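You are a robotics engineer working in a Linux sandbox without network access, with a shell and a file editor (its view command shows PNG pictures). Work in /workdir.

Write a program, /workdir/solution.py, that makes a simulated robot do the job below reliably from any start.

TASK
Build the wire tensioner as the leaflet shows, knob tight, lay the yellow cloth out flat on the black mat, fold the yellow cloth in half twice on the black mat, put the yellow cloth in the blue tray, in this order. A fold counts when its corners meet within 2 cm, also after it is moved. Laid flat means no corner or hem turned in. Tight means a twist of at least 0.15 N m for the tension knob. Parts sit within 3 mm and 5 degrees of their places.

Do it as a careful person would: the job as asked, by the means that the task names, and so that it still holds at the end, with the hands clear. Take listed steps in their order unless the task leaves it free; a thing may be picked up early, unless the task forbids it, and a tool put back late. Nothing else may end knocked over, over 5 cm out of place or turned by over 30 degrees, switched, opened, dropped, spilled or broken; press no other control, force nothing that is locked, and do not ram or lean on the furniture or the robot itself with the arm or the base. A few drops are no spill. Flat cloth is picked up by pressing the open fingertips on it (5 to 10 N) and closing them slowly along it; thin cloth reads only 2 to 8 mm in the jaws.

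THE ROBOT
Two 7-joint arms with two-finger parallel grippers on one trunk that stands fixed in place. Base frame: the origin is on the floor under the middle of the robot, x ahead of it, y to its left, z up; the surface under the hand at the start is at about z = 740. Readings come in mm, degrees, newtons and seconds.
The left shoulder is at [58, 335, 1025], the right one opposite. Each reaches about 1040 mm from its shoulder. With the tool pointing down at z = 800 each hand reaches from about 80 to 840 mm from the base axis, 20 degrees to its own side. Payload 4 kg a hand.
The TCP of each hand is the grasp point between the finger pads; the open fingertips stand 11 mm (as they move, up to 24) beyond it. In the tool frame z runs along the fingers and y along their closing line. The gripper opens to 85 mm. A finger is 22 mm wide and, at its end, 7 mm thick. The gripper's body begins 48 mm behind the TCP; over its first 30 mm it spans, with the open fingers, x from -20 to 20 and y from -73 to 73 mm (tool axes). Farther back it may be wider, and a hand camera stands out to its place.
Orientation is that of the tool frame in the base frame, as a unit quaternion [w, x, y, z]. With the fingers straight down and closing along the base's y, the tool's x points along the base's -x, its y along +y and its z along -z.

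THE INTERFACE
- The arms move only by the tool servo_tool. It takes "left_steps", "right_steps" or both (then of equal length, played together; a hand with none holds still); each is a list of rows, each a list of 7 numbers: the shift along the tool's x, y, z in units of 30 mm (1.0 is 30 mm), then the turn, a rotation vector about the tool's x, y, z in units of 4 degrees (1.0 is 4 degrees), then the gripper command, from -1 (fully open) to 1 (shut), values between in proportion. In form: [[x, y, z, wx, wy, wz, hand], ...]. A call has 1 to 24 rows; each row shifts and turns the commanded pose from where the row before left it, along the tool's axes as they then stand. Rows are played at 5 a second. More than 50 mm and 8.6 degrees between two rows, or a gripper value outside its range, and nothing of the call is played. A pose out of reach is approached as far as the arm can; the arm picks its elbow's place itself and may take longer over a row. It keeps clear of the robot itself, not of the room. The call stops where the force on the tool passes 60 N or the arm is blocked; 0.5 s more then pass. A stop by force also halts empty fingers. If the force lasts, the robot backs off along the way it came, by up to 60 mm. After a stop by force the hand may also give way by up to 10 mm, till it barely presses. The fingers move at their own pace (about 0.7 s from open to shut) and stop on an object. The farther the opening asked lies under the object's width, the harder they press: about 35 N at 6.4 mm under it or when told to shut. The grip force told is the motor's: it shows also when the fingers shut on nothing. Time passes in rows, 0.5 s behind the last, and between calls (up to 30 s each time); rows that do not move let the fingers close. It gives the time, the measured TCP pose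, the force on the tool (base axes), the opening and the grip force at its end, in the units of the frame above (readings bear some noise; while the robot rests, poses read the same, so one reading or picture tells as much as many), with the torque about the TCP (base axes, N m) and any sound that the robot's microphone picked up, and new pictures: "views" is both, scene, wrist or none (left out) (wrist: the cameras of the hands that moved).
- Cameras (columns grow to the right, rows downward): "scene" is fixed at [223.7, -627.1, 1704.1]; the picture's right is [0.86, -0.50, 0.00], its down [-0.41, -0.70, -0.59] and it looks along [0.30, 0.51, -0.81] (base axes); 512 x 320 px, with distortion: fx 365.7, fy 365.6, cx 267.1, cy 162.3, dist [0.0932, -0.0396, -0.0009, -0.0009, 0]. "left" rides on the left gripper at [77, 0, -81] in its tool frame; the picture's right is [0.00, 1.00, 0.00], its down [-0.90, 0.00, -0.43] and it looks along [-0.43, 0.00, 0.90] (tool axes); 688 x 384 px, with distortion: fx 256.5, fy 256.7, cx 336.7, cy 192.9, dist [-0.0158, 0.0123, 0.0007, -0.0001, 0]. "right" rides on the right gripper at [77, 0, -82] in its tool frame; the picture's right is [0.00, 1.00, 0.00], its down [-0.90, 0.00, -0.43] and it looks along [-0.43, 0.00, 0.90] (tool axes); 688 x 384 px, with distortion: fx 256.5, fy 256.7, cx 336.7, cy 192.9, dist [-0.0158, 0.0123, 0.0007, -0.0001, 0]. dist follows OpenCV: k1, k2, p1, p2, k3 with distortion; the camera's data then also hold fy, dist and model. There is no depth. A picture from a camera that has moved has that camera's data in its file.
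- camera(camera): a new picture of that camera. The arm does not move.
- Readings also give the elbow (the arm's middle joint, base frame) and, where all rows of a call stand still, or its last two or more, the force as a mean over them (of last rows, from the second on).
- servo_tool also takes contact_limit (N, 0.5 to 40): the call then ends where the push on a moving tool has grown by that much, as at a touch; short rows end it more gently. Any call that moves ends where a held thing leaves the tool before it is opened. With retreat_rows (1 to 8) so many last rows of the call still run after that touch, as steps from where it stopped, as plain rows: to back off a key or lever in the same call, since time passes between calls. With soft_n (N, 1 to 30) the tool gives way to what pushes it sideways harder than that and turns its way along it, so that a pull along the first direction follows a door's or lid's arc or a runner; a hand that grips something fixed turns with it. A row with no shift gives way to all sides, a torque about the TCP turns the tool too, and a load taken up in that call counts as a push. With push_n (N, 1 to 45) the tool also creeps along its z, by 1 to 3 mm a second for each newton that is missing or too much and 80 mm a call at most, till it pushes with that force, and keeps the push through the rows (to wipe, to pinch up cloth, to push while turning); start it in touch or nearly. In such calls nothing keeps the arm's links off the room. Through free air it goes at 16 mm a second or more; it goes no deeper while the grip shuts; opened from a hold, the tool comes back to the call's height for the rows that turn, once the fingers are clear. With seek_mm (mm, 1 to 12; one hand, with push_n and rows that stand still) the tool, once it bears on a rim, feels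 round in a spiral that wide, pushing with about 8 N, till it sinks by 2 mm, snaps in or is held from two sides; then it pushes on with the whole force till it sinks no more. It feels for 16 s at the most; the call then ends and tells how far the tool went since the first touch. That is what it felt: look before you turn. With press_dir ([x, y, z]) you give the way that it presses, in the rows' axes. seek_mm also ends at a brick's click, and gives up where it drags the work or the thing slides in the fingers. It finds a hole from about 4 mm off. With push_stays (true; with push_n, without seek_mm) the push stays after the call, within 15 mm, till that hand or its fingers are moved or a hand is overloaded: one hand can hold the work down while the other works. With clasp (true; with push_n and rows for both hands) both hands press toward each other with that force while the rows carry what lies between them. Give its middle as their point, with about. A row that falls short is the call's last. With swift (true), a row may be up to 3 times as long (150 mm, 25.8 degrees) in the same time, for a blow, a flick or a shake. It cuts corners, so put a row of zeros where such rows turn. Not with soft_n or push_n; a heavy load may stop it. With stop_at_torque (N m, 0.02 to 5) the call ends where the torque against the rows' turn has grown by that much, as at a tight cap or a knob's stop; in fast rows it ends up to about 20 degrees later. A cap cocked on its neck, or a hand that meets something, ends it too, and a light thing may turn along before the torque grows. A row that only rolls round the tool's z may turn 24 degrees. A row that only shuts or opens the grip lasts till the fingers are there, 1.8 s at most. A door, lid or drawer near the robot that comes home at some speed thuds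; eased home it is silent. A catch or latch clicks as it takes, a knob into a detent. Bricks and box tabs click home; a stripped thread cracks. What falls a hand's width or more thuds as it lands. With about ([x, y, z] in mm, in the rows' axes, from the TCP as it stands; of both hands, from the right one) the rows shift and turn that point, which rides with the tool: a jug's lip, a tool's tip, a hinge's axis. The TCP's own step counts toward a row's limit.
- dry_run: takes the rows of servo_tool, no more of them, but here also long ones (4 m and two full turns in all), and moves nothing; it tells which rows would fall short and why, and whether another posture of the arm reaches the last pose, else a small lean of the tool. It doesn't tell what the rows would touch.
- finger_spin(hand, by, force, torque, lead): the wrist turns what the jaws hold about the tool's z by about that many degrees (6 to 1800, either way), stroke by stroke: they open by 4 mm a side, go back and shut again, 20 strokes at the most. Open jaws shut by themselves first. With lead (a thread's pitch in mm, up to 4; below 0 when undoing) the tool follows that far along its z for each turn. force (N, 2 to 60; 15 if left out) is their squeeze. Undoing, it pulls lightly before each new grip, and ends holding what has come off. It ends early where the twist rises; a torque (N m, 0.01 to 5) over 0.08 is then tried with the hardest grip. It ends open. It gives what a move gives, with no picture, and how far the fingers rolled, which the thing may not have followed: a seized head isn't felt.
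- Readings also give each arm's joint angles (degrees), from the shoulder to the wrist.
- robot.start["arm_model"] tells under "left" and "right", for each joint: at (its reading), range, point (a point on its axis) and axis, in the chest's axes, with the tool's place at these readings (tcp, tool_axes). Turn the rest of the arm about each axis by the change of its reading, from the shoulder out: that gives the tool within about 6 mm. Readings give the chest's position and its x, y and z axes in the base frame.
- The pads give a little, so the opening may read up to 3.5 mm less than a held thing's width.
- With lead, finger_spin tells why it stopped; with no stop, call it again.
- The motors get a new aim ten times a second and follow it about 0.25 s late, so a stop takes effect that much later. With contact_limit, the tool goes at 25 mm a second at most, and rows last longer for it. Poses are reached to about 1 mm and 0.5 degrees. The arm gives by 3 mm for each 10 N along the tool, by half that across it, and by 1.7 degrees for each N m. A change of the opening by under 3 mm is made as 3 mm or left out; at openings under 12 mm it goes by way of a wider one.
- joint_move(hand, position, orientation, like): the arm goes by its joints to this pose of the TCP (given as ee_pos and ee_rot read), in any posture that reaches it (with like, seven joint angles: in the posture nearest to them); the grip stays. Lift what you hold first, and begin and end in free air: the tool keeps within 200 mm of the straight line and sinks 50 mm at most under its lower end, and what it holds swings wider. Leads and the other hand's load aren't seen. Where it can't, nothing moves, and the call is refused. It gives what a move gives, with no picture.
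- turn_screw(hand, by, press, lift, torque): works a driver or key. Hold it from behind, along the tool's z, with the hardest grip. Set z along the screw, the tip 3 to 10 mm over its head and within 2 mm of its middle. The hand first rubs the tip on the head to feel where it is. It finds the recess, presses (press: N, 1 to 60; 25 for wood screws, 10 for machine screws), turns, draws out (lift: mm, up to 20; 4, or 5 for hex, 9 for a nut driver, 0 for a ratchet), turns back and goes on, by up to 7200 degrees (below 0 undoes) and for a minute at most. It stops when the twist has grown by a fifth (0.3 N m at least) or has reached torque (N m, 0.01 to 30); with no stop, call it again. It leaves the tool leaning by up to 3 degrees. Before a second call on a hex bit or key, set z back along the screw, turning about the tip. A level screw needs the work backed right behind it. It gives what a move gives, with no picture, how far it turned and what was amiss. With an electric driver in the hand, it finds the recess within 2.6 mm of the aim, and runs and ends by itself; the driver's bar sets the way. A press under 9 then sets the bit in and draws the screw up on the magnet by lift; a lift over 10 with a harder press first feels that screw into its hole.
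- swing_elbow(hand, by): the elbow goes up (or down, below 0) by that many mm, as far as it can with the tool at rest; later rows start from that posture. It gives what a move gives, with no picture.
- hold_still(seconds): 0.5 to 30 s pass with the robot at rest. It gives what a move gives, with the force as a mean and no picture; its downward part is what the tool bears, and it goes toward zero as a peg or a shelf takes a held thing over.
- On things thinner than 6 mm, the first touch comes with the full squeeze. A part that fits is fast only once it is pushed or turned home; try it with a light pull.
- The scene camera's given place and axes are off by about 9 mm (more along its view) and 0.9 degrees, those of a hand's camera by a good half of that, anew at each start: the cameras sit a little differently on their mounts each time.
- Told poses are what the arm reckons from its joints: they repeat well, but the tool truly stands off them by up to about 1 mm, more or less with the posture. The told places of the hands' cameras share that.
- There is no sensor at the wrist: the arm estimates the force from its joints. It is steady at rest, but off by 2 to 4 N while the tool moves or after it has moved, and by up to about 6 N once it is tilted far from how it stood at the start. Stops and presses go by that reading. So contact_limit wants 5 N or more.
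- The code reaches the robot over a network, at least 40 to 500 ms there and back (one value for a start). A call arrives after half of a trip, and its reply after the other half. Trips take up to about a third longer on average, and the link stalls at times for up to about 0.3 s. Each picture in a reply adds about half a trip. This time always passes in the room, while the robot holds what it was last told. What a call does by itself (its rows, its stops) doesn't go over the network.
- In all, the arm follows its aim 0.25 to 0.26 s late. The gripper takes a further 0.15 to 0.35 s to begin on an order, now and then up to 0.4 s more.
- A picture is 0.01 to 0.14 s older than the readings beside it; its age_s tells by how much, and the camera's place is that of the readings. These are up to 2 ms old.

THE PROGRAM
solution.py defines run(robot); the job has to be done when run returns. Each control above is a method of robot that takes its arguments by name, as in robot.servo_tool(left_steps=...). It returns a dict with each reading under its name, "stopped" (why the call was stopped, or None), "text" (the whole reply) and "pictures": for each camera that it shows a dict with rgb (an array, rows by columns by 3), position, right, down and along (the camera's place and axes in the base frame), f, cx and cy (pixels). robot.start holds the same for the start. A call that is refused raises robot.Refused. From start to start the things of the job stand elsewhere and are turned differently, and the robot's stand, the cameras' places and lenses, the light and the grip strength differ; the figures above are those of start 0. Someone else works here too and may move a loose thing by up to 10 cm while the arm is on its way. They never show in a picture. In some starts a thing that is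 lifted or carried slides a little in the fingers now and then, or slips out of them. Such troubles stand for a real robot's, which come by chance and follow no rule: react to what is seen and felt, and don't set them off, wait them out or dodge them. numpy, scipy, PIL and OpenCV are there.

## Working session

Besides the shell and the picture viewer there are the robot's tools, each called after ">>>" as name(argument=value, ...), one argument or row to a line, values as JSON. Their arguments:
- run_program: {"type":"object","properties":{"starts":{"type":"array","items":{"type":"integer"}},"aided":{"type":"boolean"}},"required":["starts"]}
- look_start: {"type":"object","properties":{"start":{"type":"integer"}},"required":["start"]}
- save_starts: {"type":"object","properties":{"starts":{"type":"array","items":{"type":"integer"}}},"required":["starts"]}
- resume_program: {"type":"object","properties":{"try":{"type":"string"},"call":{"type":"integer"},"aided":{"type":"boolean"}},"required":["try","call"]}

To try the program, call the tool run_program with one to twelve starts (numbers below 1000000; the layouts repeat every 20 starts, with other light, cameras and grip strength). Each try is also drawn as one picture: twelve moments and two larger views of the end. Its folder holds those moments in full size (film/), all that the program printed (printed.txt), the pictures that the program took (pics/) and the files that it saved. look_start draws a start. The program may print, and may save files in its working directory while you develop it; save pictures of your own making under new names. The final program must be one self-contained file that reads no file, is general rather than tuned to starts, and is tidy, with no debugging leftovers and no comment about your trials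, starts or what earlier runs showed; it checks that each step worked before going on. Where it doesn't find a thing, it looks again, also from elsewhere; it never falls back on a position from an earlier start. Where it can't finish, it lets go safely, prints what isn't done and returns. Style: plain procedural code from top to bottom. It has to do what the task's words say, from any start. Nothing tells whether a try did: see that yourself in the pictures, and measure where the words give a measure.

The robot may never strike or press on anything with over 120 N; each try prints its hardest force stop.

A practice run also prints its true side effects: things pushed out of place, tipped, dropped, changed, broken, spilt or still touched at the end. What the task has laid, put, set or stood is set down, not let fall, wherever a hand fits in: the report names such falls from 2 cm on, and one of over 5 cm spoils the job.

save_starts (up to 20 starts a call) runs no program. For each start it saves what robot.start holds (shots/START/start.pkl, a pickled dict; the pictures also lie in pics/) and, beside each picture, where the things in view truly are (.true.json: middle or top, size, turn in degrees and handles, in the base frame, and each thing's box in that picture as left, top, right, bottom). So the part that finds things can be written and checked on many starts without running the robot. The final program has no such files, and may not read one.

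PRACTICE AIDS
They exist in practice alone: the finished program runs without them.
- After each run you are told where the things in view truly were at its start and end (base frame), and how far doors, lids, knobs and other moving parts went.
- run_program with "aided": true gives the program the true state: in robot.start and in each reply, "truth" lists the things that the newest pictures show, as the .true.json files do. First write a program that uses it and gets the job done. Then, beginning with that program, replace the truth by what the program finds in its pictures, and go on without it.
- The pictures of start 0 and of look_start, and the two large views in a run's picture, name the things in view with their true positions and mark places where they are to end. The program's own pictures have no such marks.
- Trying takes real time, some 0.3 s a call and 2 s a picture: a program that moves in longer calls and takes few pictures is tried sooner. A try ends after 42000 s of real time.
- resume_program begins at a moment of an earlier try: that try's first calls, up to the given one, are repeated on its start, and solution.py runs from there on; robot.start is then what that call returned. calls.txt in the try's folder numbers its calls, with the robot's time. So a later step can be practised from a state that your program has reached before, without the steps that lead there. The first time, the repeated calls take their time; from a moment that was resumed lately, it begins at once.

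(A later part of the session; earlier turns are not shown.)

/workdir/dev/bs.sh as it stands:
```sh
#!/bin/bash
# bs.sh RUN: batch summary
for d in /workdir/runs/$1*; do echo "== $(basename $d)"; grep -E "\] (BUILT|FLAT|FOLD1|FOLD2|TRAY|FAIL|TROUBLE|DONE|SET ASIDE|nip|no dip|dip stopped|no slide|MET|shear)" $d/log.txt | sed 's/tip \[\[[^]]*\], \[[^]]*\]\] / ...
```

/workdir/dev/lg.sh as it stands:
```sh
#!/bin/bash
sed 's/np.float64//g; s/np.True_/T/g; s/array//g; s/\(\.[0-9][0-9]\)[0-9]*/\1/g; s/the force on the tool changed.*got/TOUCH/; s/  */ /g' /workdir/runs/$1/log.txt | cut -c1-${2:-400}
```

```bash
cd /workdir/dev; ./bs.sh 122 2>&1 | cut -c1-220 | head -60; python3 at.py 122 2>&1 | cut -c1-200 | head -70
```

```text
== 122_start134
[514|862|s62] BUILT
[711|1241|s79] nip 1.4
[711|1243|s80] nipped corner [1, 1, 25] hand [0, 0, 4] gap 1.4 opp [-416, 39] 1.0
[760|1297|s93] FLAT
[760|1297|s93] shear 7.1 3 6.0 
[777|1317|s95] shear -10.0 8 -11.2 
[806|1366|s97] FOLD1 [611, -163, 750] [[2, -1, 1], [-7, -338, -5], [-8, -337, -7]] max 339 
[913|1601|s114] FOLD2 [607, -142, 748] [[2, -3, 1], [-6, 5, 9], [-6, -4, 11]] max 14 
[929|1611|s117] MET 14 seen 14.7 with bottom 14.7 covered [6.4 9. ] bottom err [-4. -3.]
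[1013|1777|s131] TRAY [480, 289, 751] [[0, -8, -1], [-1, 3, 1], [-5, -5, 3]] max 12 
[1024|1785|s134] MET 12 seen 12.5 with bottom 12.5 covered [6.4 9. ] bottom err [-4. -7.]
[1174|2065|s152] FLAT
[1174|2065|s152] shear 3.2 3 0.7 
[1191|2083|s154] shear -9.3 8 -10.6 
[1227|2156|s156] FOLD1 [614, -167, 743] [[-5, -3, 0], [25, -342, 0], [22, -335, 10]] max 343 
[1328|2406|s173] FOLD2 [615, -134, 744] [[-4, -3, -1], [-1, -11, 7], [-8, -8, 2]] max 13 
[1363|2437|s179] MET 14 seen 16.4 with bottom 16.4 covered [2.4 4.2] bottom err [-2. -3.]
[1449|2616|s193] TRAY [474, 294, 746] [[-4, -2, -1], [-4, -17, 9], [-8, -9, 3]] max 19 
[1480|2640|s199] MET 19 seen 19.7 with bottom 19.7 covered [2.4 4.2] bottom err [ 4. -4.]
[1918|3495|s236] nip 2.2
[1918|3497|s237] nipped corner [1, -1, 20] hand [0, 0, 4] gap 2.2 opp [-421, -28] 0.99
[2036|3613|s259] nip 0.0
[2036|3613|s260] nipped corner [-162, -7, 2] hand [-161, 1, 10] gap 0.0 opp [-429, -32] 0.91
[2107|3713|s271] FLAT
[2107|3713|s271] shear -12.1 3 -9.2 
[2122|3730|s273] shear -4.8 8 -2.6 
[2156|3793|s275] FOLD1 [609, -164, 743] [[6, 6, 4], [-17, -330, 0], [-18, -335, 0]] max 342 
[2219|3888|s284] nip 0.0
[2219|3889|s285] nipped corner [-7, 1, 1] hand [0, 0, 4] gap 0.0 opp [-425, -14] 0.95
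[2289|3952|s304] FLAT
[2289|3952|s304] shear -8.2 3 -9.1 
[2316|3994|s304] TROUBLE time cap
[2328|4001|s304] DONE ['fold the cloth twice', 'put the cloth in the tray']
== 122_start135
[429|858|s65] BUILT
[578|1159|s80] nip 1.9
[578|1160|s81] nipped corner [-18, 13, 1] hand [0, 0, 4] gap 1.9 opp [-382, 36] 0.97
[647|1269|s95] nip 1.5
[647|1269|s96] nipped corner [0, 3, 13] hand [0, 0, 3] gap 1.5 opp [-426, 28] 0.99
[666|1293|s103] FLAT
[666|1293|s103] shear 12.4 3 14.0 
[682|1311|s105] shear -10.8 8 -8.9 
[696|1328|s107] shear -11.3 11 -8.8 
[711|1346|s109] shear -10.8 0 -8.6 
[742|1402|s111] FOLD1 [597, -129, 743] [[-1, -1, 9], [24, -338, 1], [20, -337, 0]] max 339 
[1625|3206|s197] nip 3.7
[1625|3207|s198] nipped corner [16, 17, 1] hand [0, 1, 4] gap 3.7 opp [-395, 0] 0.95
[2320|4661|s262] nip 3.0
[2320|4662|s263] nipped corner [22, 23, 1] hand [0, 0, 4] gap 3.0 opp [-331, -9] 0.93
[2337|4679|s265] nip 0.0
[2337|4680|s266] nipped corner [-35, -4, 1] hand [0, 0, 4] gap 0.0 opp [-391, -59] 0.93
[2340|4683|s267] TROUBLE time cap
[2345|4687|s267] DONE ['lay the cloth out flat', 'fold the cloth twice', 'put the cloth in the tray']
== 122_start138
[494|793|s64] BUILT
[581|969|s75] nip 0.0
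[581|970|s76] nipped corner [14, -23, 2] hand [0, 0, 3] gap 0.0 opp [-389, -44] 0.91
[675|1120|s95] FLAT
[675|1120|s95] shear 9.8 3 10.8 
122:134 s93 slip F1(2,-1,1,-1) F2=14[[2,-3,1],[-6,5,9],[-6,-4,11]] MET14/15 TY=12[[0,-8,-1],[-1,3,1],[-5,-5,3]] MET12/12
122:134 s152 F1(-5,-3,3,-7) F2=13[[-4,-3,-1],[-1,-11,7],[-8,-8,2]] PAT15 MET14/16 TY=19[[-4,-2,-1],[-4,-17,9],[-8,-9,3]] PAT19 MET19/20
122:134 s271 F1(6,6,1,5)
122:134 s304 
122:135 s103 F1(-1,-1,4,-1) PAT21 PAT25
122:138 s95 F1(-2,-3,2,0) F2=6[[-2,-4,2],[0,2,3],[0,-4,5]] MET6/9 TY=8[[-3,-4,2],[0,3,4],[0,-3,5]] MET8/10
122:138 s162 F1(1,2,-2,6) F2=17[[2,5,1],[-4,-7,4],[1,-9,11]] PAT18 MET14/15 TY=16[[2,2,2],[-3,-8,3],[-2,-13,8]] MET16/16 slip slip slip slip slip
122:138 s285 F1(3,2,-1,6) F2=30[[2,-3,5],[-28,-1,0],[-8,-5,7]] MET30/14 TY=29[[0,-5,5],[-26,7,0],[-9,-6,6]] MET29/13 DONE
122:139 s187 F1(-1,-6,3,0) F2=23[[-1,-5,2],[-1,-8,6],[-5,-10,20]] PAT18 PAT17 MET17/16 TY=18[[-1,-6,3],[-3,-9,6],[-4,-9,15]] PAT17 PAT17 MET18/16
122:139 s283 F1(-2,-2,3,1) F2=22[[-2,-2,2],[-1,-4,9],[-6,-8,20]] PAT36 PAT18 MET19/18 TY=16[[-2,-3,2],[-5,-5,5],[-6,-6,14]] PAT15 MET16/14 DONE
122:140 s90 F1(1,2,3,1) F2=8[[2,1,2],[-3,8,2],[-2,1,6]] MET8/9 TY=9[[3,0,1],[5,3,3],[0,-4,5]] MET9/9
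122:140 s161 F1(6,-10,-44,-6) F2=129[[6,-11,2],[-96,-86,6],[1,-7,3]] MET129/15 TY=164[[3,-16,2],[-147,-71,15],[1,-11,2]]
122:141 s76 F1(-2,0,0,3) F2=11[[-3,-2,2],[0,8,3],[1,6,5]] MET11/13 TY=14[[-2,-2,2],[2,11,2],[4,11,5]] MET14/13
122:142 s80 F1(0,0,4,2) F2=11[[1,-1,2],[9,1,3],[8,-6,5]] MET11/11 TY=11[[2,0,2],[10,-1,3],[3,-7,4]] MET11/11
122:142 s187 F1(-1,0,2,2) F2=19[[-2,1,3],[-4,-2,12],[1,-12,15]] PAT27 MET15/42
122:142 s240 F1(-1,3,6,0) F2=9[[1,4,2],[1,8,3],[-2,4,5]] MET9/39
122:142 s338 
122:144 s155 F1(-1,1,0,1) F2=9[[0,0,2],[-3,3,3],[-4,-2,8]] MET9/11 TY=10[[0,-3,1],[-1,3,2],[-3,-6,5]] MET10/12
122:144 s218 F1(2,5,5,4)
122:144 s238 F1(4,7,5,7)
122:144 s279 F1(2,1,5,4)
122:144 s293 F1(-8,-6,1,-7) 
122:145 s218 F1(0,-3,-2,0) F2=15[[-1,-4,2],[-4,6,13],[-1,-4,7]] PAT15 MET14/13 TY=15[[-1,-7,1],[0,5,10],[-1,0,9]] PAT15 MET14/11
122:145 s328 F1(0,-3,0,6) F2=11[[-1,-4,2],[-6,-1,5],[-4,-6,9]] MET11/12 TY=11[[-3,-6,1],[-2,-2,3],[-4,-6,8]] MET11/9 DONE
122:149 s90 F1(-1,4,6,-1) F2=14[[2,2,2],[8,12,2],[6,1,6]] MET14/26
122:149 s134 F1(1,1,2,1) F2=8[[1,0,2],[0,4,2],[0,-4,4]] MET8/9 TY=8[[-2,-3,2],[0,-1,3],[-1,-7,4]] MET8/9
122:149 s217 F1(2,-3,2,-3) F2=17[[1,-2,1],[5,8,6],[5,-8,4]] MET17/14 TY=18[[4,-4,0],[10,5,5],[6,-13,3]] MET18/17 DONE
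122:150 s117 F1(2,-3,3,2) F2=15[[1,-3,1],[4,0,7],[7,-12,7]] MET15/14 TY=24[[3,-3,1],[6,-8,4],[0,-23,6]] MET24/18
122:150 s186 F1(-3,1,4,3) F2=20[[-2,3,1],[6,-7,11],[3,-13,13]] PAT21 PAT20 MET18/19
122:150 s256 F1(4,15,1,6) FAIL:second_fold 
```

```bash
cd /workdir/dev; ./lg.sh 122_start143 200 | tail -60; ls /workdir/runs/122_start143 | head -80
```

```text
[100|90|s27] in place 4835 0
[106|95|s27] enter False 7.69 [ 0. 0.4 -0.2]
[109|99|s27] down 70.79 81.0 [-0.6 -0.9 0.5]
[112|102|s28] rim pressure disc [ 490.5 -412.1 769.8] 0.67
[117|106|s30] rim felt pad [ 583.1 -259.3 749.8] 0.91
[121|109|s30] gripped felt pad 26.8 18.8 [ 0.3 -0.4 1.1 0.2 -0.3 0.1] [-0.1 0.3 -0.3]
[121|109|s31] in hand [-0.2 -0. 16.1] [-1. -0.5 -0. ] 1.07 26.8
[125|115|s32] stud [ 490.3 -412.6] [ 490.3 -412.5 761.8] 0.84 [ 490.7 -411.8 842.8] 0.78 0.0
[127|117|s33] in hand [-0.2 -0. 16.1] [-0.5 -0.5 0. ] 0.76 26.8
[127|117|s33] in place 4619 0
[133|124|s33] enter True 2.09 [ 0.5 -0.5 0.3]
[141|135|s33] !! stopped in row 5 (right hand): it sank and bears again, or is held from two sides; the commanded pose is now the measured one
[141|135|s33] seek 73.79
[141|135|s33] down 73.79 73.0 [-1.1 0.1 3.3]
[144|138|s34] rim felt pad [ 490.3 -412.6 779.8] 0.83
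[148|141|s36] rim felt pad [ 514.3 -241.1 749.8] 0.87
[152|144|s36] gripped felt pad 26.4 18.2 [ 0.2 -0.8 0.8 -0.2 -0. -0.1] [-1. 0.3 1.6]
[152|145|s37] in hand [-0.2 -0. 15.8] [-0.5 -0.5 -0. ] 1.06 26.4
[156|151|s38] stud [ 490. -412.7] [ 489.9 -412.6 761.8] 0.68 [ 489.6 -413.1 842.8] 0.76 0.0
[159|155|s39] in hand [-0.2 -0. 15.8] [ 0. -0.5 0. ] 0.78 26.4
[159|155|s39] in place 4623 0
[164|161|s39] enter True 2.30 [0.6 0.7 1.3]
[170|177|s39] !! stopped in row 5 (right hand): it sank and bears again, or is held from two sides; the commanded pose is now the measured one
[170|177|s39] seek 63.39
[171|179|s39] down 63.39 63.0 [-1.6 0.7 4.5]
[174|183|s40] rim felt pad [ 490.3 -412.7 789.8] 0.82
[178|187|s42] rim pressure disc [ 415.7 -209.9 747.8] 0.94
[181|189|s42] gripped pressure disc 37.6 35.4 [-0.1 0.2 0.2 -0.2 -0.2 0. ] [0.2 1.2 1.1]
[181|189|s43] in hand [ 0.1 0. 16.8] [-0.5 -0.5 0. ] 1.34 37.6
[185|194|s44] stud [ 490.3 -412.5] [ 490.5 -412.4 761.8] 0.83 [ 489.7 -412.9 842.8] 0.76 0.0
[188|197|s45] in hand [ 0.1 0. 16.8] [-0.5 -0.5 0. ] 1.14 37.6
[188|197|s45] in place 4593 0
[191|200|s45] enter False 7.60 [-0.1 -0.6 0. ]
[194|204|s45] down 53.30 53.0 [-1.7 0. 5. ]
[197|211|s46] rim pressure disc [ 490.9 -412.8 797.8] 0.83
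[201|215|s48] rim buffer sleeve [ 655.4 -356.3 761.8] 0.75
[205|218|s48] gripped buffer sleeve 19.6 18.4 [-0.2 0.2 0.1 -0.1 -0.3 -0.1] [-0.5 0.3 1.1]
[205|218|s49] in hand [0.2 0. 4. ] [-0. -0.5 -0. ] 1.06 19.6
[210|224|s50] stud [ 490.2 -412.9] [ 490.2 -412.9 761.8] 0.45 [ 490.9 -412.3 842.8] 0.84 0.0
[212|227|s51] in hand [0.2 0. 4. ] [0. 0. 0.] 1.09 19.6
[212|227|s51] in place 4097 0
[218|236|s51] enter False 7.69 [-1.7 -0.5 1. ]
[222|249|s51] down 45.70 45.0 [-2.6 -1.5 3.8]
[224|254|s52] rim buffer sleeve [ 490.9 -411.9 819.8] 0.74
[228|257|s54] rim thrust collar [ 651.8 -477.4 748.8] 0.85
[231|259|s54] gripped thrust collar 25.9 34.9 [ 0.4 -0.4 0.2 0.2 0.1 0.1] [-0.4 1.5 2.3]
[231|260|s55] in hand [-0.3 -0. 16.9] [-1. -0.5 0. ] 1.34 25.9
[235|265|s55] !! stopped in row 6 (right hand): the held thing left the tool; the commanded pose is now the measured one
[235|266|s56] stud [ 489.8 -412.3] [ 489.8 -412.3 761.8] 0.44 [ 490.8 -411.9 842.8] 0.89 0.0
[236|266|s56] !! stopped in row 1 (right hand): the held thing left the tool; the commanded pose is now the measured one
[239|269|s57] rim thrust collar [ 492.1 -414.4 828.8] 0.44
[240|270|s58] rim thrust collar [ 492.2 -414. 828.8] 0.43
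[242|271|s59] stud [ 489.8 -412.5] [ 489.8 -412.5 761.8] 0.43 [ 491.1 -412.1 842.8] 0.90 0.0
[246|274|s60] rim thrust collar [ 492.4 -411.2 828.8] 0.43
[247|275|s61] rim thrust collar [ 493.1 -409.6 828.8] 0.47
[259|286|s65] search [('thrust collar', [426.0, -419.0], (0.82)), ('tension knob', [748.0, -205.0], (0.8))] {'middle': ([ 489.5, -412.1]), 'sides': ([100., 80.]), 'yaw': 4.68} 2389
[265|291|s67] rim thrust collar [ 425.9 -418.8 748.8] 0.81
[274|310|s69] rim thrust collar [ 425.9 -419.1 748.8] 0.78
[380|529|s82] TROUBLE the thrust collar could not be found and picked up
[385|532|s82] DONE ['build the tensioner', 'lay the cloth out flat', 'fold the cloth twice', 'put the cloth in the tray']
calls.txt
film
film.png
log.txt
pics
printed.txt
s001_l_look_for_mat.pkl
s001_l_look_for_mat.png
s002_l_look_for_mat.pkl
s002_l_look_for_mat.png
s003_l_calibrate.pkl
s003_l_calibrate.png
s004_l_calibrate.pkl
s004_l_calibrate.png
s005_l_calibrate.pkl
s005_l_calibrate.png
s006_l_calibrate.pkl
s006_l_calibrate.png
s007_l_calibrate.pkl
s007_l_calibrate.png
s008_l_calibrate.pkl
s008_l_calibrate.png
s009_r_calibrate.pkl
s009_r_calibrate.png
s010_r_calibrate.pkl
s010_r_calibrate.png
s011_r_calibrate.pkl
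s011_r_calibrate.png
s012_r_calibrate.pkl
s012_r_calibrate.png
s013_r_calibrate.pkl
s013_r_calibrate.png
s014_r_calibrate.pkl
s014_r_calibrate.png
s015_r_search_table.pkl
s015_r_search_table.png
s016_r_search_table.pkl
s016_r_search_table.png
s017_r_search_table.pkl
s017_r_search_table.png
s018_r_search_table.pkl
s018_r_search_table.png
s019_r_locate_stud.pkl
s019_r_locate_stud.png
s020_r_inspect_part.pkl
s020_r_inspect_part.png
s021_r_take_part.pkl
s021_r_take_part.png
s022_r_take_part.pkl
s022_r_take_part.png
s023_r_inspect_part.pkl
s023_r_inspect_part.png
s024_r_take_part.pkl
s024_r_take_part.png
s025_r_take_part.pkl
s025_r_take_part.png
s026_r_locate_stud.pkl
s026_r_locate_stud.png
s027_r_bring_over_stud.pkl
s027_r_bring_over_stud.png
s028_r_on_stack.pkl
s028_r_on_stack.png
s029_r_inspect_part.pkl
s029_r_inspect_part.png
s030_r_take_part.pkl
s030_r_take_part.png
s031_r_take_part.pkl
s031_r_take_part.png
s032_r_locate_stud.pkl
s032_r_locate_stud.png
s033_r_bring_over_stud.pkl
s033_r_bring_over_stud.png
s034_r_on_stack.pkl
s034_r_on_stack.png
s035_r_inspect_part.pkl
s035_r_inspect_part.png
s036_r_take_part.pkl
s036_r_take_part.png
s037_r_take_part.pkl
s037_r_take_part.png
```

```bash
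cd /workdir/dev; cat p4_tensioner.py
```

```text
# ---------------------------------------------------------------- building the tensioner

def over_stud():
    """The TCP height at which a held part clears the stud."""
    return world["table"] + STUD_HEIGHT + 42


def remember(picture, centre, half):
    """Update the lists of loose parts and the foot's place from a picture."""
    world["foot"] = foot_in(picture, centre, half) or world["foot"]
    seen = parts_in(picture, centre, half)
    if world["foot"]:
        seen = [part for part in seen if distance(part["top"], world["foot"]["middle"]) > 30]
    world["parts"] = distinct(seen + world["parts"])
    return seen


def search_table(wide):
    """Look over the table beside the mat for the foot and the loose parts; if wide, over the mat and farther out too."""
    spots = [(-90, -250), (90, -250), (90, -430), (-90, -430)]
    if wide:
        spots = [(0, 100), (0, -80)] + spots[:3] + [(60, -580), (-120, -580)] + spots[3:]
    world["parts"], tall = [], []
    arm["right"]["grip"] = -1.0
    for spot in spots:
        xy = world["mat"]["middle"] + spot
        travel("right", viewing_pose(xy, world["table"] + 330, -90, 15), over_stud() + 60, step=48, within=15)
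        picture = shoot("right")
        remember(picture, xy + (0, -60), 300)
        rgb, valid, origin = top_view(picture, xy + (200, 0), 240, world["table"], 4.0)
        pale = valid & is_paper(rgb) & (rgb[..., 0] > rgb[..., 2])
        tall.append(origin + 4.0 * np.argwhere(opened(closed(pale, 3), 9))[::5])
    tall = np.vstack(tall)
    world["leaflet"] = tall[tall[:, 0] > world["mat"]["middle"][0] + 100]
    log("search", [(p["kind"], p["top"][:2].round().tolist(), round(p["score"], 2)) for p in world["parts"]], world["foot"], len(world["leaflet"]))


def room_for_hand(xy, yaw, gap, low_things, tall_things):
    """The least distance from the fingers to low things, and from the hand's body and camera to tall ones."""
    room = 40.0
    shapes = [(low_things, (0, 0), (11, gap / 2 + 9)), (tall_things, (0, 0), (22, gap / 2 + 38)),
              (tall_things, (0, 0), (42, 42)), (tall_things, (-65, 0), (35, 25))]
    for things, middle, half_sides in shapes:
        for points, radius in things:
            if len(points):
                offsets = np.atleast_2d(points)[:, :2] - xy[:2]
                local = np.column_stack([offsets @ heading(yaw), offsets @ heading(yaw + 90)]) - middle
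                beyond = np.abs(local) - half_sides
                outside = np.linalg.norm(np.maximum(beyond, 0), axis=1) + np.minimum(beyond.max(1), 0)
                room = min(room, outside.min() - radius)
    return room


def plate_points():
    foot = world["foot"]
    along, across = heading(foot["yaw"]), heading(foot["yaw"] + 90)
    return [foot["middle"] + a * along + b * across for a in np.linspace(-50, 50, 7) for b in np.linspace(-40, 40, 6)]


def foot_obstacles():
    """The foot's plate, and its stud and the two places where its eyelet may stand."""
    middle, along = world["foot"]["middle"], heading(world["foot"]["yaw"])
    return [(plate_points(), 2)], [([middle], 8), ([middle + 42 * along, middle - 42 * along], 0)]


def picking_yaw(part, gap):
    """The yaw that leaves the most room round the hand at this part; of equally good ones, one that needs little turning."""
    low, tall = foot_obstacles()
    if on_plate(part["top"]):
        low = [([world["foot"]["middle"]], HUB_RADIUS)]
    low += [([other["top"]], other["radius"]) for other in world["parts"] if distance(other["top"], part["top"]) > 15]
    tall.append((world["leaflet"], -25))
    target = stacking_yaw()
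    return max(wrist_yaws("right", part["top"], 0.0, 10.0),
               key=lambda yaw: min(room_for_hand(part["top"], yaw, gap, low, tall), 18) - 0.02 * abs(yaw - target))


def stacking_yaw():
    """A yaw that keeps the fingers off the foot's eyelet and the camera off the leaflet."""
    foot = world["foot"]
    options = [(yaw, off) for off in (-25, 0, 25) for yaw in wrist_yaws("right", foot["middle"], foot["yaw"] + off)]
    return max(options, key=lambda o: min(room_for_hand(foot["middle"], o[0], 55, [], [(world["leaflet"], -25)]), 25)
               - 0.05 * abs(o[0] + 80) - 0.15 * abs(o[1]))[0]


def inspect_part(part, gap):
    """Look at a part from straight above. Returns it as now seen, with the yaw to take it at, or None if it is gone."""
    for _ in range(3):
        yaw = picking_yaw(part, gap)
        travel("right", viewing_pose(part["top"][:2] - 10 * heading(yaw), over_stud() + 81, yaw), over_stud())
        world["parts"] = [other for other in world["parts"] if distance(other["top"], part["top"]) > 25]
        seen = [other for other in remember(shoot("right"), part["top"], 150) if other["kind"] == part["kind"]]
        if not seen:
            return None
        before, part = part, min(seen, key=lambda other: distance(other["top"], part["top"]))
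        if distance(part["top"], before["top"]) < 15:
            return dict(part, yaw=yaw)
    return None


def holding(kind):
    """Whether the right hand presses on something as wide as this part."""
    shape = PARTS[kind]
    return -shape["gives"] < arm["right"]["gap"] - 2 * shape["radius"] < 3 and arm["right"]["squeeze"] > 2


def rim_seen(picture, kind, top):
    """Whether the picture shows the rim of such a part round this point."""
    log("rim", kind, *fit_circle(picture, top, PARTS[kind]["radius"], 2.0, 0.0)[::2])
    return fit_circle(picture, top, PARTS[kind]["radius"], 2.0, 0.0)[2] > 0.52


def shift_in_hand(picture, kind, top):
    """How far from this point of the tool frame a picture shows the middle of the held part's top, by its rim and its hole."""
    shape, axes, tcp = PARTS[kind], axes_of(picture["pose"]), picture["pose"][:3]
    bevel = tcp + axes @ (top + [0, 0, 0.9])
    rgb, valid, origin = top_view(picture, bevel, 30, bevel[2], 0.5)
    field = edge_field(rgb, np.ones_like(valid), 1.2)
    field /= np.abs(field) + 0.3
    score = ring_response(field, 2 * shape["radius"]) + ring_response(field, 2 * shape["hole"])
    shifts = (with_z(origin + 0.5 * np.moveaxis(np.indices(score.shape), 0, -1), bevel[2]) - bevel) @ axes
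    score *= (np.abs(shifts[..., 0]) < 9) & (np.abs(shifts[..., 1]) < 2.5)
    log("in hand", top, shifts[np.unravel_index(score.argmax(), score.shape)], score.max(), arm["right"]["gap"])
    return shifts[np.unravel_index(score.argmax(), score.shape)] * [1, 1, 0] * (score.max() > 0.7)


def take_part(part, gap, askew):
    """Grip a part low down by its rim and lift it; unless it lies askew, only if its rim is seen between the fingers.

    Returns how it is held (where its top's middle should lie in the tool frame, and how far from there it is seen), or None."""
    kind, shape = part["kind"], PARTS[part["kind"]]
    floor = part["top"][2] - shape["height"]
    grasp = pose_at(part["top"], floor + 1.5 + tip_reach(2 * shape["radius"] - 2), part["yaw"])
    travel("right", pose_at(grasp, grasp[2] + shape["height"] + 6, grasp[3]), over_stud(), within=1.5)
    held = None
    if askew or rim_seen(shoot("right"), kind, part["top"]):
        lower("right", grasp, 5, 9)
        if arm["right"]["pose"][2] < grasp[2] + 2.5:
            set_jaws({"right": shape["jaws"]})
            pose = arm["right"]["pose"]
            log("gripped", kind, arm["right"]["gap"], arm["right"]["squeeze"], pose - grasp, arm["right"]["force"])
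            top = axes_of(pose).T @ (part["top"] - pose[:3]) * [1, 0, 1]
            held = {"top": top, "shift": shift_in_hand(shoot("right"), kind, top)}
    if held and holding(kind):
        go("right", at_height("right", grasp[2] + 12), step=12, within=8)
    else:
        set_jaws({"right": gap})
    go("right", at_height("right", over_stud()))
    return held if holding(kind) else None


def fetch(kind):
    """Find a part of this kind and pick it up; one that leans on something is first laid on the mat. Returns how it is held."""
    gap = 2 * PARTS[kind]["radius"] + 16
    searches, misses = 0, 0
    for _ in range(16):
        known = [part for part in world["parts"] if part["kind"] == kind]
        if not known:
            if searches == 3:
                break
            search_table(wide=searches > 0)
            searches += 1
            continue
        arm["right"]["grip"] = grip_for(gap)
        part = inspect_part(known[0], gap)
        held = take_part(part, gap, misses > 1) if part else None
        if held is None:
            misses += part is not None
            continue
        world["parts"] = [other for other in world["parts"] if distance(other["top"], part["top"]) > 15]
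        if misses < 2:
            return held
        set_aside(kind)
        misses = 0
    raise Trouble("the %s could not be found and picked up" % kind)


def set_aside(kind):
    """Set the held part down on the mat, to be taken afresh from there."""
    shape, spot, yaw = PARTS[kind], world["mat"]["middle"] - (0, 60), arm["right"]["pose"][3]
    travel("right", pose_at(spot, world["mat_z"] + 45, yaw), over_stud())
    lower("right", pose_at(spot, world["mat_z"] + tip_reach(arm["right"]["gap"]) + 1, yaw), 4, 7)
    set_jaws({"right": 2 * shape["radius"] + 16})
    log("SET ASIDE", kind)
    world["parts"].insert(0, {"kind": kind, "top": with_z(spot, world["mat_z"] + shape["height"]), "radius": shape["radius"], "score": 1})


def stud_in(picture):
    """Keep the stud's top and direction from a picture taken straight above it. Returns whether it was seen."""
    foot = world["foot"]
    under = [surface_under(point) for point in plate_points()]
    floor = np.mean([np.mean(under), np.max(under)])
    base, _, sure = fit_circle(picture, with_z(foot["middle"], floor + HUB_HEIGHT), HUB_RADIUS, 3.0, 0.0)
    base = base if sure > 0.5 else with_z(foot["middle"], base[2])
    fits = [fit_circle(picture, with_z(base[:2] + shift, floor + STUD_HEIGHT), STUD_RADIUS, 1.5, 0.5)
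            for shift in [np.zeros(2), *(2.8 * heading(np.arange(0, 360, 60)).T)]]
    top, _, quality = max(fits, key=lambda fit: fit[2])
    log("stud", foot["middle"], base, sure, top, quality, np.ptp(under))
    world["stud"] = top
    world["axis"] = unit(top - base) if np.ptp(under) else np.array([0.0, 0.0, 1.0])
    return quality > 0.55


def locate_stud():
    """Look at the stud from straight above. Returns the picture, or None if it is not found."""
    for offset in (14, 14, 8, 18, 3, 11):
        aim, yaw = world["foot"]["middle"], stacking_yaw()
        travel("right", viewing_pose(aim - offset * heading(yaw), over_stud() + 81, yaw), over_stud())
        picture = shoot("right")
        foot = foot_in(picture, aim, 190)
        if foot is None:
            go("right", viewing_pose(aim - 40 * heading(yaw), world["table"] + 340, yaw, 10), within=15)
            world["foot"] = foot_in(shoot("right"), aim, 260) or world["foot"]
            continue
        world["foot"] = foot
        if distance(foot["middle"], aim) < 9 and stud_in(picture):
            return picture
    return None


def foot_in_place(picture):
    """Whether what this picture shows of the foot's plate lies where the plate was last seen."""
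    green, origin = green_in(picture, world["foot"]["middle"], 130)
    depths = within_rectangle(origin + np.argwhere(largest(green)), world["foot"])
    log("in place", len(depths), (depths < -3).sum())
    return len(depths) > 1500 and np.mean(depths < -4) < 0.02


def pose_on_stud(point, depth, yaw):
    """The pose, with the tool along the stud, that puts a point of the tool frame this far down the stud's axis."""
    axis = world["axis"]
    pose = pose_at((0, 0), 0, yaw, lean_toward(-axis, np.degrees(np.arccos(min(axis[2], 1.0)))))
    pose[:3] = world["stud"] - depth * axis - axes_of(pose) @ point
    return pose


def depth_on_stud(point):
    pose = arm["right"]["pose"]
    return float((world["stud"] - pose[:3] - axes_of(pose) @ point) @ world["axis"])


def bring_over_stud(kind, held):
    """Hold the part just over the stud. Returns the middle of its underside in the tool frame, or None if it has slid or is lost."""
    under = held["top"] + held["shift"] / 2 + [0, 0, PARTS[kind]["height"]]
    for _ in range(4):
        picture = locate_stud() if holding(kind) else None
        if picture is None or not holding(kind):
            return None
        yaw = picture["pose"][3]
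        go("right", pose_on_stud(under, -14, yaw), pose_on_stud(under, -6, yaw), within=0.7)
        picture = shoot("right")
        if not holding(kind) or distance(shift_in_hand(picture, kind, held["top"]), held["shift"]) > 1.7:
            return None
        if foot_in_place(picture):
            go("right", pose_on_stud(under, -4, yaw), within=0.6)
            return under
    return None


def thread_on(kind, held, seat):
    """Slide the held part down the stud, whose top stands seat above the stack, till it rests there or the palm is near.

    Returns whether it has come so far."""
    under = bring_over_stud(kind, held)
    if under is None:
        return False
    yaw = arm["right"]["pose"][3]
    touched = lower("right", pose_on_stud(under, min(8, seat - 1.5), yaw), 2, 6)
    log("enter", touched, depth_on_stud(under), arm["right"]["force"])
    if touched and holding(kind) and depth_on_stud(under) < 4:
        hold("right", 5, push_n=8, seek_mm=4)
        log("seek", depth_on_stud(under))
        under[:2] = (axes_of(arm["right"]["pose"]).T @ (world["stud"] - arm["right"]["pose"][:3]))[:2]
    if depth_on_stud(under) < 4 or not holding(kind):
        return False
    goal = min(seat + 1.5, PALM_ROOM + under[2])
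    for limit in (14, 20):
        if depth_on_stud(under) < goal - (8 if limit == 20 else 0):
            lower("right", pose_on_stud(under, goal, yaw), 5, limit)
    log("down", depth_on_stud(under), seat, arm["right"]["force"])
    return depth_on_stud(under) > max(goal - 8, 4.5)


def on_stack(kind, seat):
    """Let go, rise and see whether such a part now lies on the stack."""
    set_jaws({"right": 2 * PARTS[kind]["radius"] + 14})
    go("right", at_height("right", over_stud()))
    top = world["stud"] - (seat - PARTS[kind]["height"]) * world["axis"]
    for turn in (0, 180):
        yaw = wrist_yaws("right", top, arm["right"]["pose"][3] + turn, 360)[:1] or [arm["right"]["pose"][3]]
        go("right", pose_at(top, over_stud(), yaw[0]))
        if rim_seen(shoot("right"), kind, top):
            return True
    return False


def stroke_left():
    """How far the right wrist can still turn clockwise."""
    return arm["right"]["pose"][3] - middle_yaw("right", arm["right"]["pose"]) + 125


def turn_knob(angle, step, **options):
    """Turn the held knob, pressing on it so that the foot stays put. Returns whether it met a twist, and how far it went."""
    before = arm["right"]["pose"][3]
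    stopped = roll("right", angle, step, push_n=10, **options)
    world["knob turned"] += before - arm["right"]["pose"][3]
    log("stroke", bool(stopped), round(before - arm["right"]["pose"][3]), round(world["knob turned"]), arm["right"]["pose"][:3], arm["right"]["force"], arm["right"]["torque"][2])
    return bool(stopped), before - arm["right"]["pose"][3]


def stack_part(kind, seat):
    """Put a part of this kind on the stud, whose top stands seat above where the part comes to rest."""
    for _ in range(8):
        world["knob turned"] = 0.0
        if not thread_on(kind, fetch(kind), seat):
            go("right", at_height("right", over_stud()))
            if holding(kind):
                set_aside(kind)
                continue
        elif kind == KNOB and holding(kind):
            turn_knob(np.clip(stroke_left(), 24, 240), 12, stop_at_torque=0.45)
        if on_stack(kind, seat) or (locate_stud() and on_stack(kind, seat)):
            return
    raise Trouble("the %s is not on the stud" % kind)


def grip_knob(seat):
    """Take the knob afresh where it now stands on the stud, the wrist wound back for a full stroke. Returns the hand's height."""
    depth = min(THREAD_START + THREAD_PITCH * world["knob turned"] / 360, seat)
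    under = np.array([0.0, 0.0, tip_reach(31) + 0.5])
    yaw = middle_yaw("right", world["stud"]) + 115
    set_jaws({"right": 2 * PARTS[KNOB]["radius"] + 14})
    if yaw - arm["right"]["pose"][3] > 10:
        roll("right", arm["right"]["pose"][3] - yaw, 23)
    pose = pose_on_stud(under, depth, yaw)
    go("right", pose_at(pose, arm["right"]["pose"][2], yaw, pose[4:]), within=1.5)
    lower("right", pose, 5, 9)
    set_jaws({"right": 0})
    log("knob", arm["right"]["pose"] - pose, arm["right"]["gap"], arm["right"]["force"], arm["right"]["torque"][2])
    if not holding(KNOB):
        set_jaws({"right": 2 * PARTS[KNOB]["radius"] + 14})
        raise Trouble("the knob could not be gripped on the stud")
    return arm["right"]["pose"][2]


def tighten_knob(seat):
    """Screw the knob down till it clearly resists with more than the twist asked for.

    The wrist feels that twist; where the grip is too weak to give it, the fingers slip round the knob and sink down it."""
    full_travel = 360 * (seat - THREAD_START) / THREAD_PITCH
    met, signs, level = False, 0, grip_knob(seat)
    for _ in range(90):
        near_seat = world["knob turned"] > full_travel - 300
        if world["knob turned"] > full_travel + 720:
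            break
        if stroke_left() < 55:
            level = grip_knob(seat)
        if met and near_seat:
            met, went = turn_knob(24, 3, stop_at_torque=0.3)
            seated = met and went < 12
        else:
            met = turn_knob(min(stroke_left() - 25, 72 if near_seat else 240), 12, stop_at_torque=0.3 if near_seat else 0.45)[0]
            seated = False
        slipped = near_seat and arm["right"]["pose"][2] < level - 9
        if seated and not slipped:
            turn_knob(18, 2)
        if seated or slipped:
            loaded = arm["right"]["torque"][2]
            set_jaws({"right": 2 * PARTS[KNOB]["radius"] + 14})
            twist = loaded - arm["right"]["torque"][2]
            signs += 2 if twist > 0.27 else 1 if twist > 0.18 or slipped else 0
            log("twist", twist, slipped, signs)
            if signs >= 2 and on_stack(KNOB, seat):
                log(DBG["truth"].get(KNOB), DBG["truth"].get("tensioner foot"))
                return
            level = grip_knob(seat)
    raise Trouble("the knob is not tight")


def build_tensioner():
    search_table(wide=False)
    if world["foot"] is None:
        search_table(wide=True)
    if world["foot"] is None or locate_stud() is None:
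        raise Trouble("the tensioner's foot was not found")
    seat = STUD_HEIGHT - HUB_HEIGHT
    for kind in LEAFLET_ORDER:
        stack_part(kind, seat)
        seat -= PARTS[kind]["height"]
    stack_part(KNOB, THREAD_START)
    tighten_knob(seat)
    park("right")
```

```bash
cd /workdir/dev; sed -n '284,345p' /workdir/runs/122_start143/calls.txt | cut -c1-220; ls /workdir/runs/122_start143 | grep png | sed -n '55,90p'
```

```text
284 342.3 s servo_tool
285 343.1 s servo_tool
286 344.6 s servo_tool
287 345.7 s servo_tool
288 346.5 s servo_tool
289 347.7 s servo_tool
290 348.7 s servo_tool
291 348.8 s camera
292 350.7 s servo_tool
293 352.1 s servo_tool
294 353.2 s servo_tool
295 354.0 s servo_tool
296 355.2 s servo_tool
297 356.3 s servo_tool
298 356.4 s camera
299 358.2 s servo_tool
300 359.2 s servo_tool
301 360.0 s servo_tool
302 361.3 s servo_tool
303 362.6 s servo_tool
304 363.4 s servo_tool
305 364.7 s servo_tool
306 365.7 s servo_tool
307 366.1 s camera
308 367.9 s servo_tool
309 369.2 s servo_tool
310 370.3 s servo_tool
311 371.1 s servo_tool
312 372.3 s servo_tool
313 373.3 s servo_tool
314 373.4 s camera
315 375.2 s servo_tool
316 376.6 s servo_tool
317 377.8 s servo_tool
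318 378.6 s servo_tool
319 379.8 s servo_tool
320 381.0 s servo_tool
321 381.8 s servo_tool
322 384.6 s servo_tool
s054_r_take_part.png
s055_r_take_part.png
s056_r_locate_stud.png
s057_r_on_stack.png
s058_r_on_stack.png
s059_r_locate_stud.png
s060_r_on_stack.png
s061_r_on_stack.png
s062_r_search_table.png
s063_r_search_table.png
s064_r_search_table.png
s065_r_search_table.png
s066_r_inspect_part.png
s067_r_take_part.png
s068_r_inspect_part.png
s069_r_take_part.png
s070_r_inspect_part.png
s071_r_inspect_part.png
s072_r_inspect_part.png
s073_r_inspect_part.png
s074_r_inspect_part.png
s075_r_inspect_part.png
s076_r_inspect_part.png
s077_r_inspect_part.png
s078_r_inspect_part.png
s079_r_inspect_part.png
s080_r_inspect_part.png
s081_r_inspect_part.png
s082_r_inspect_part.png
```

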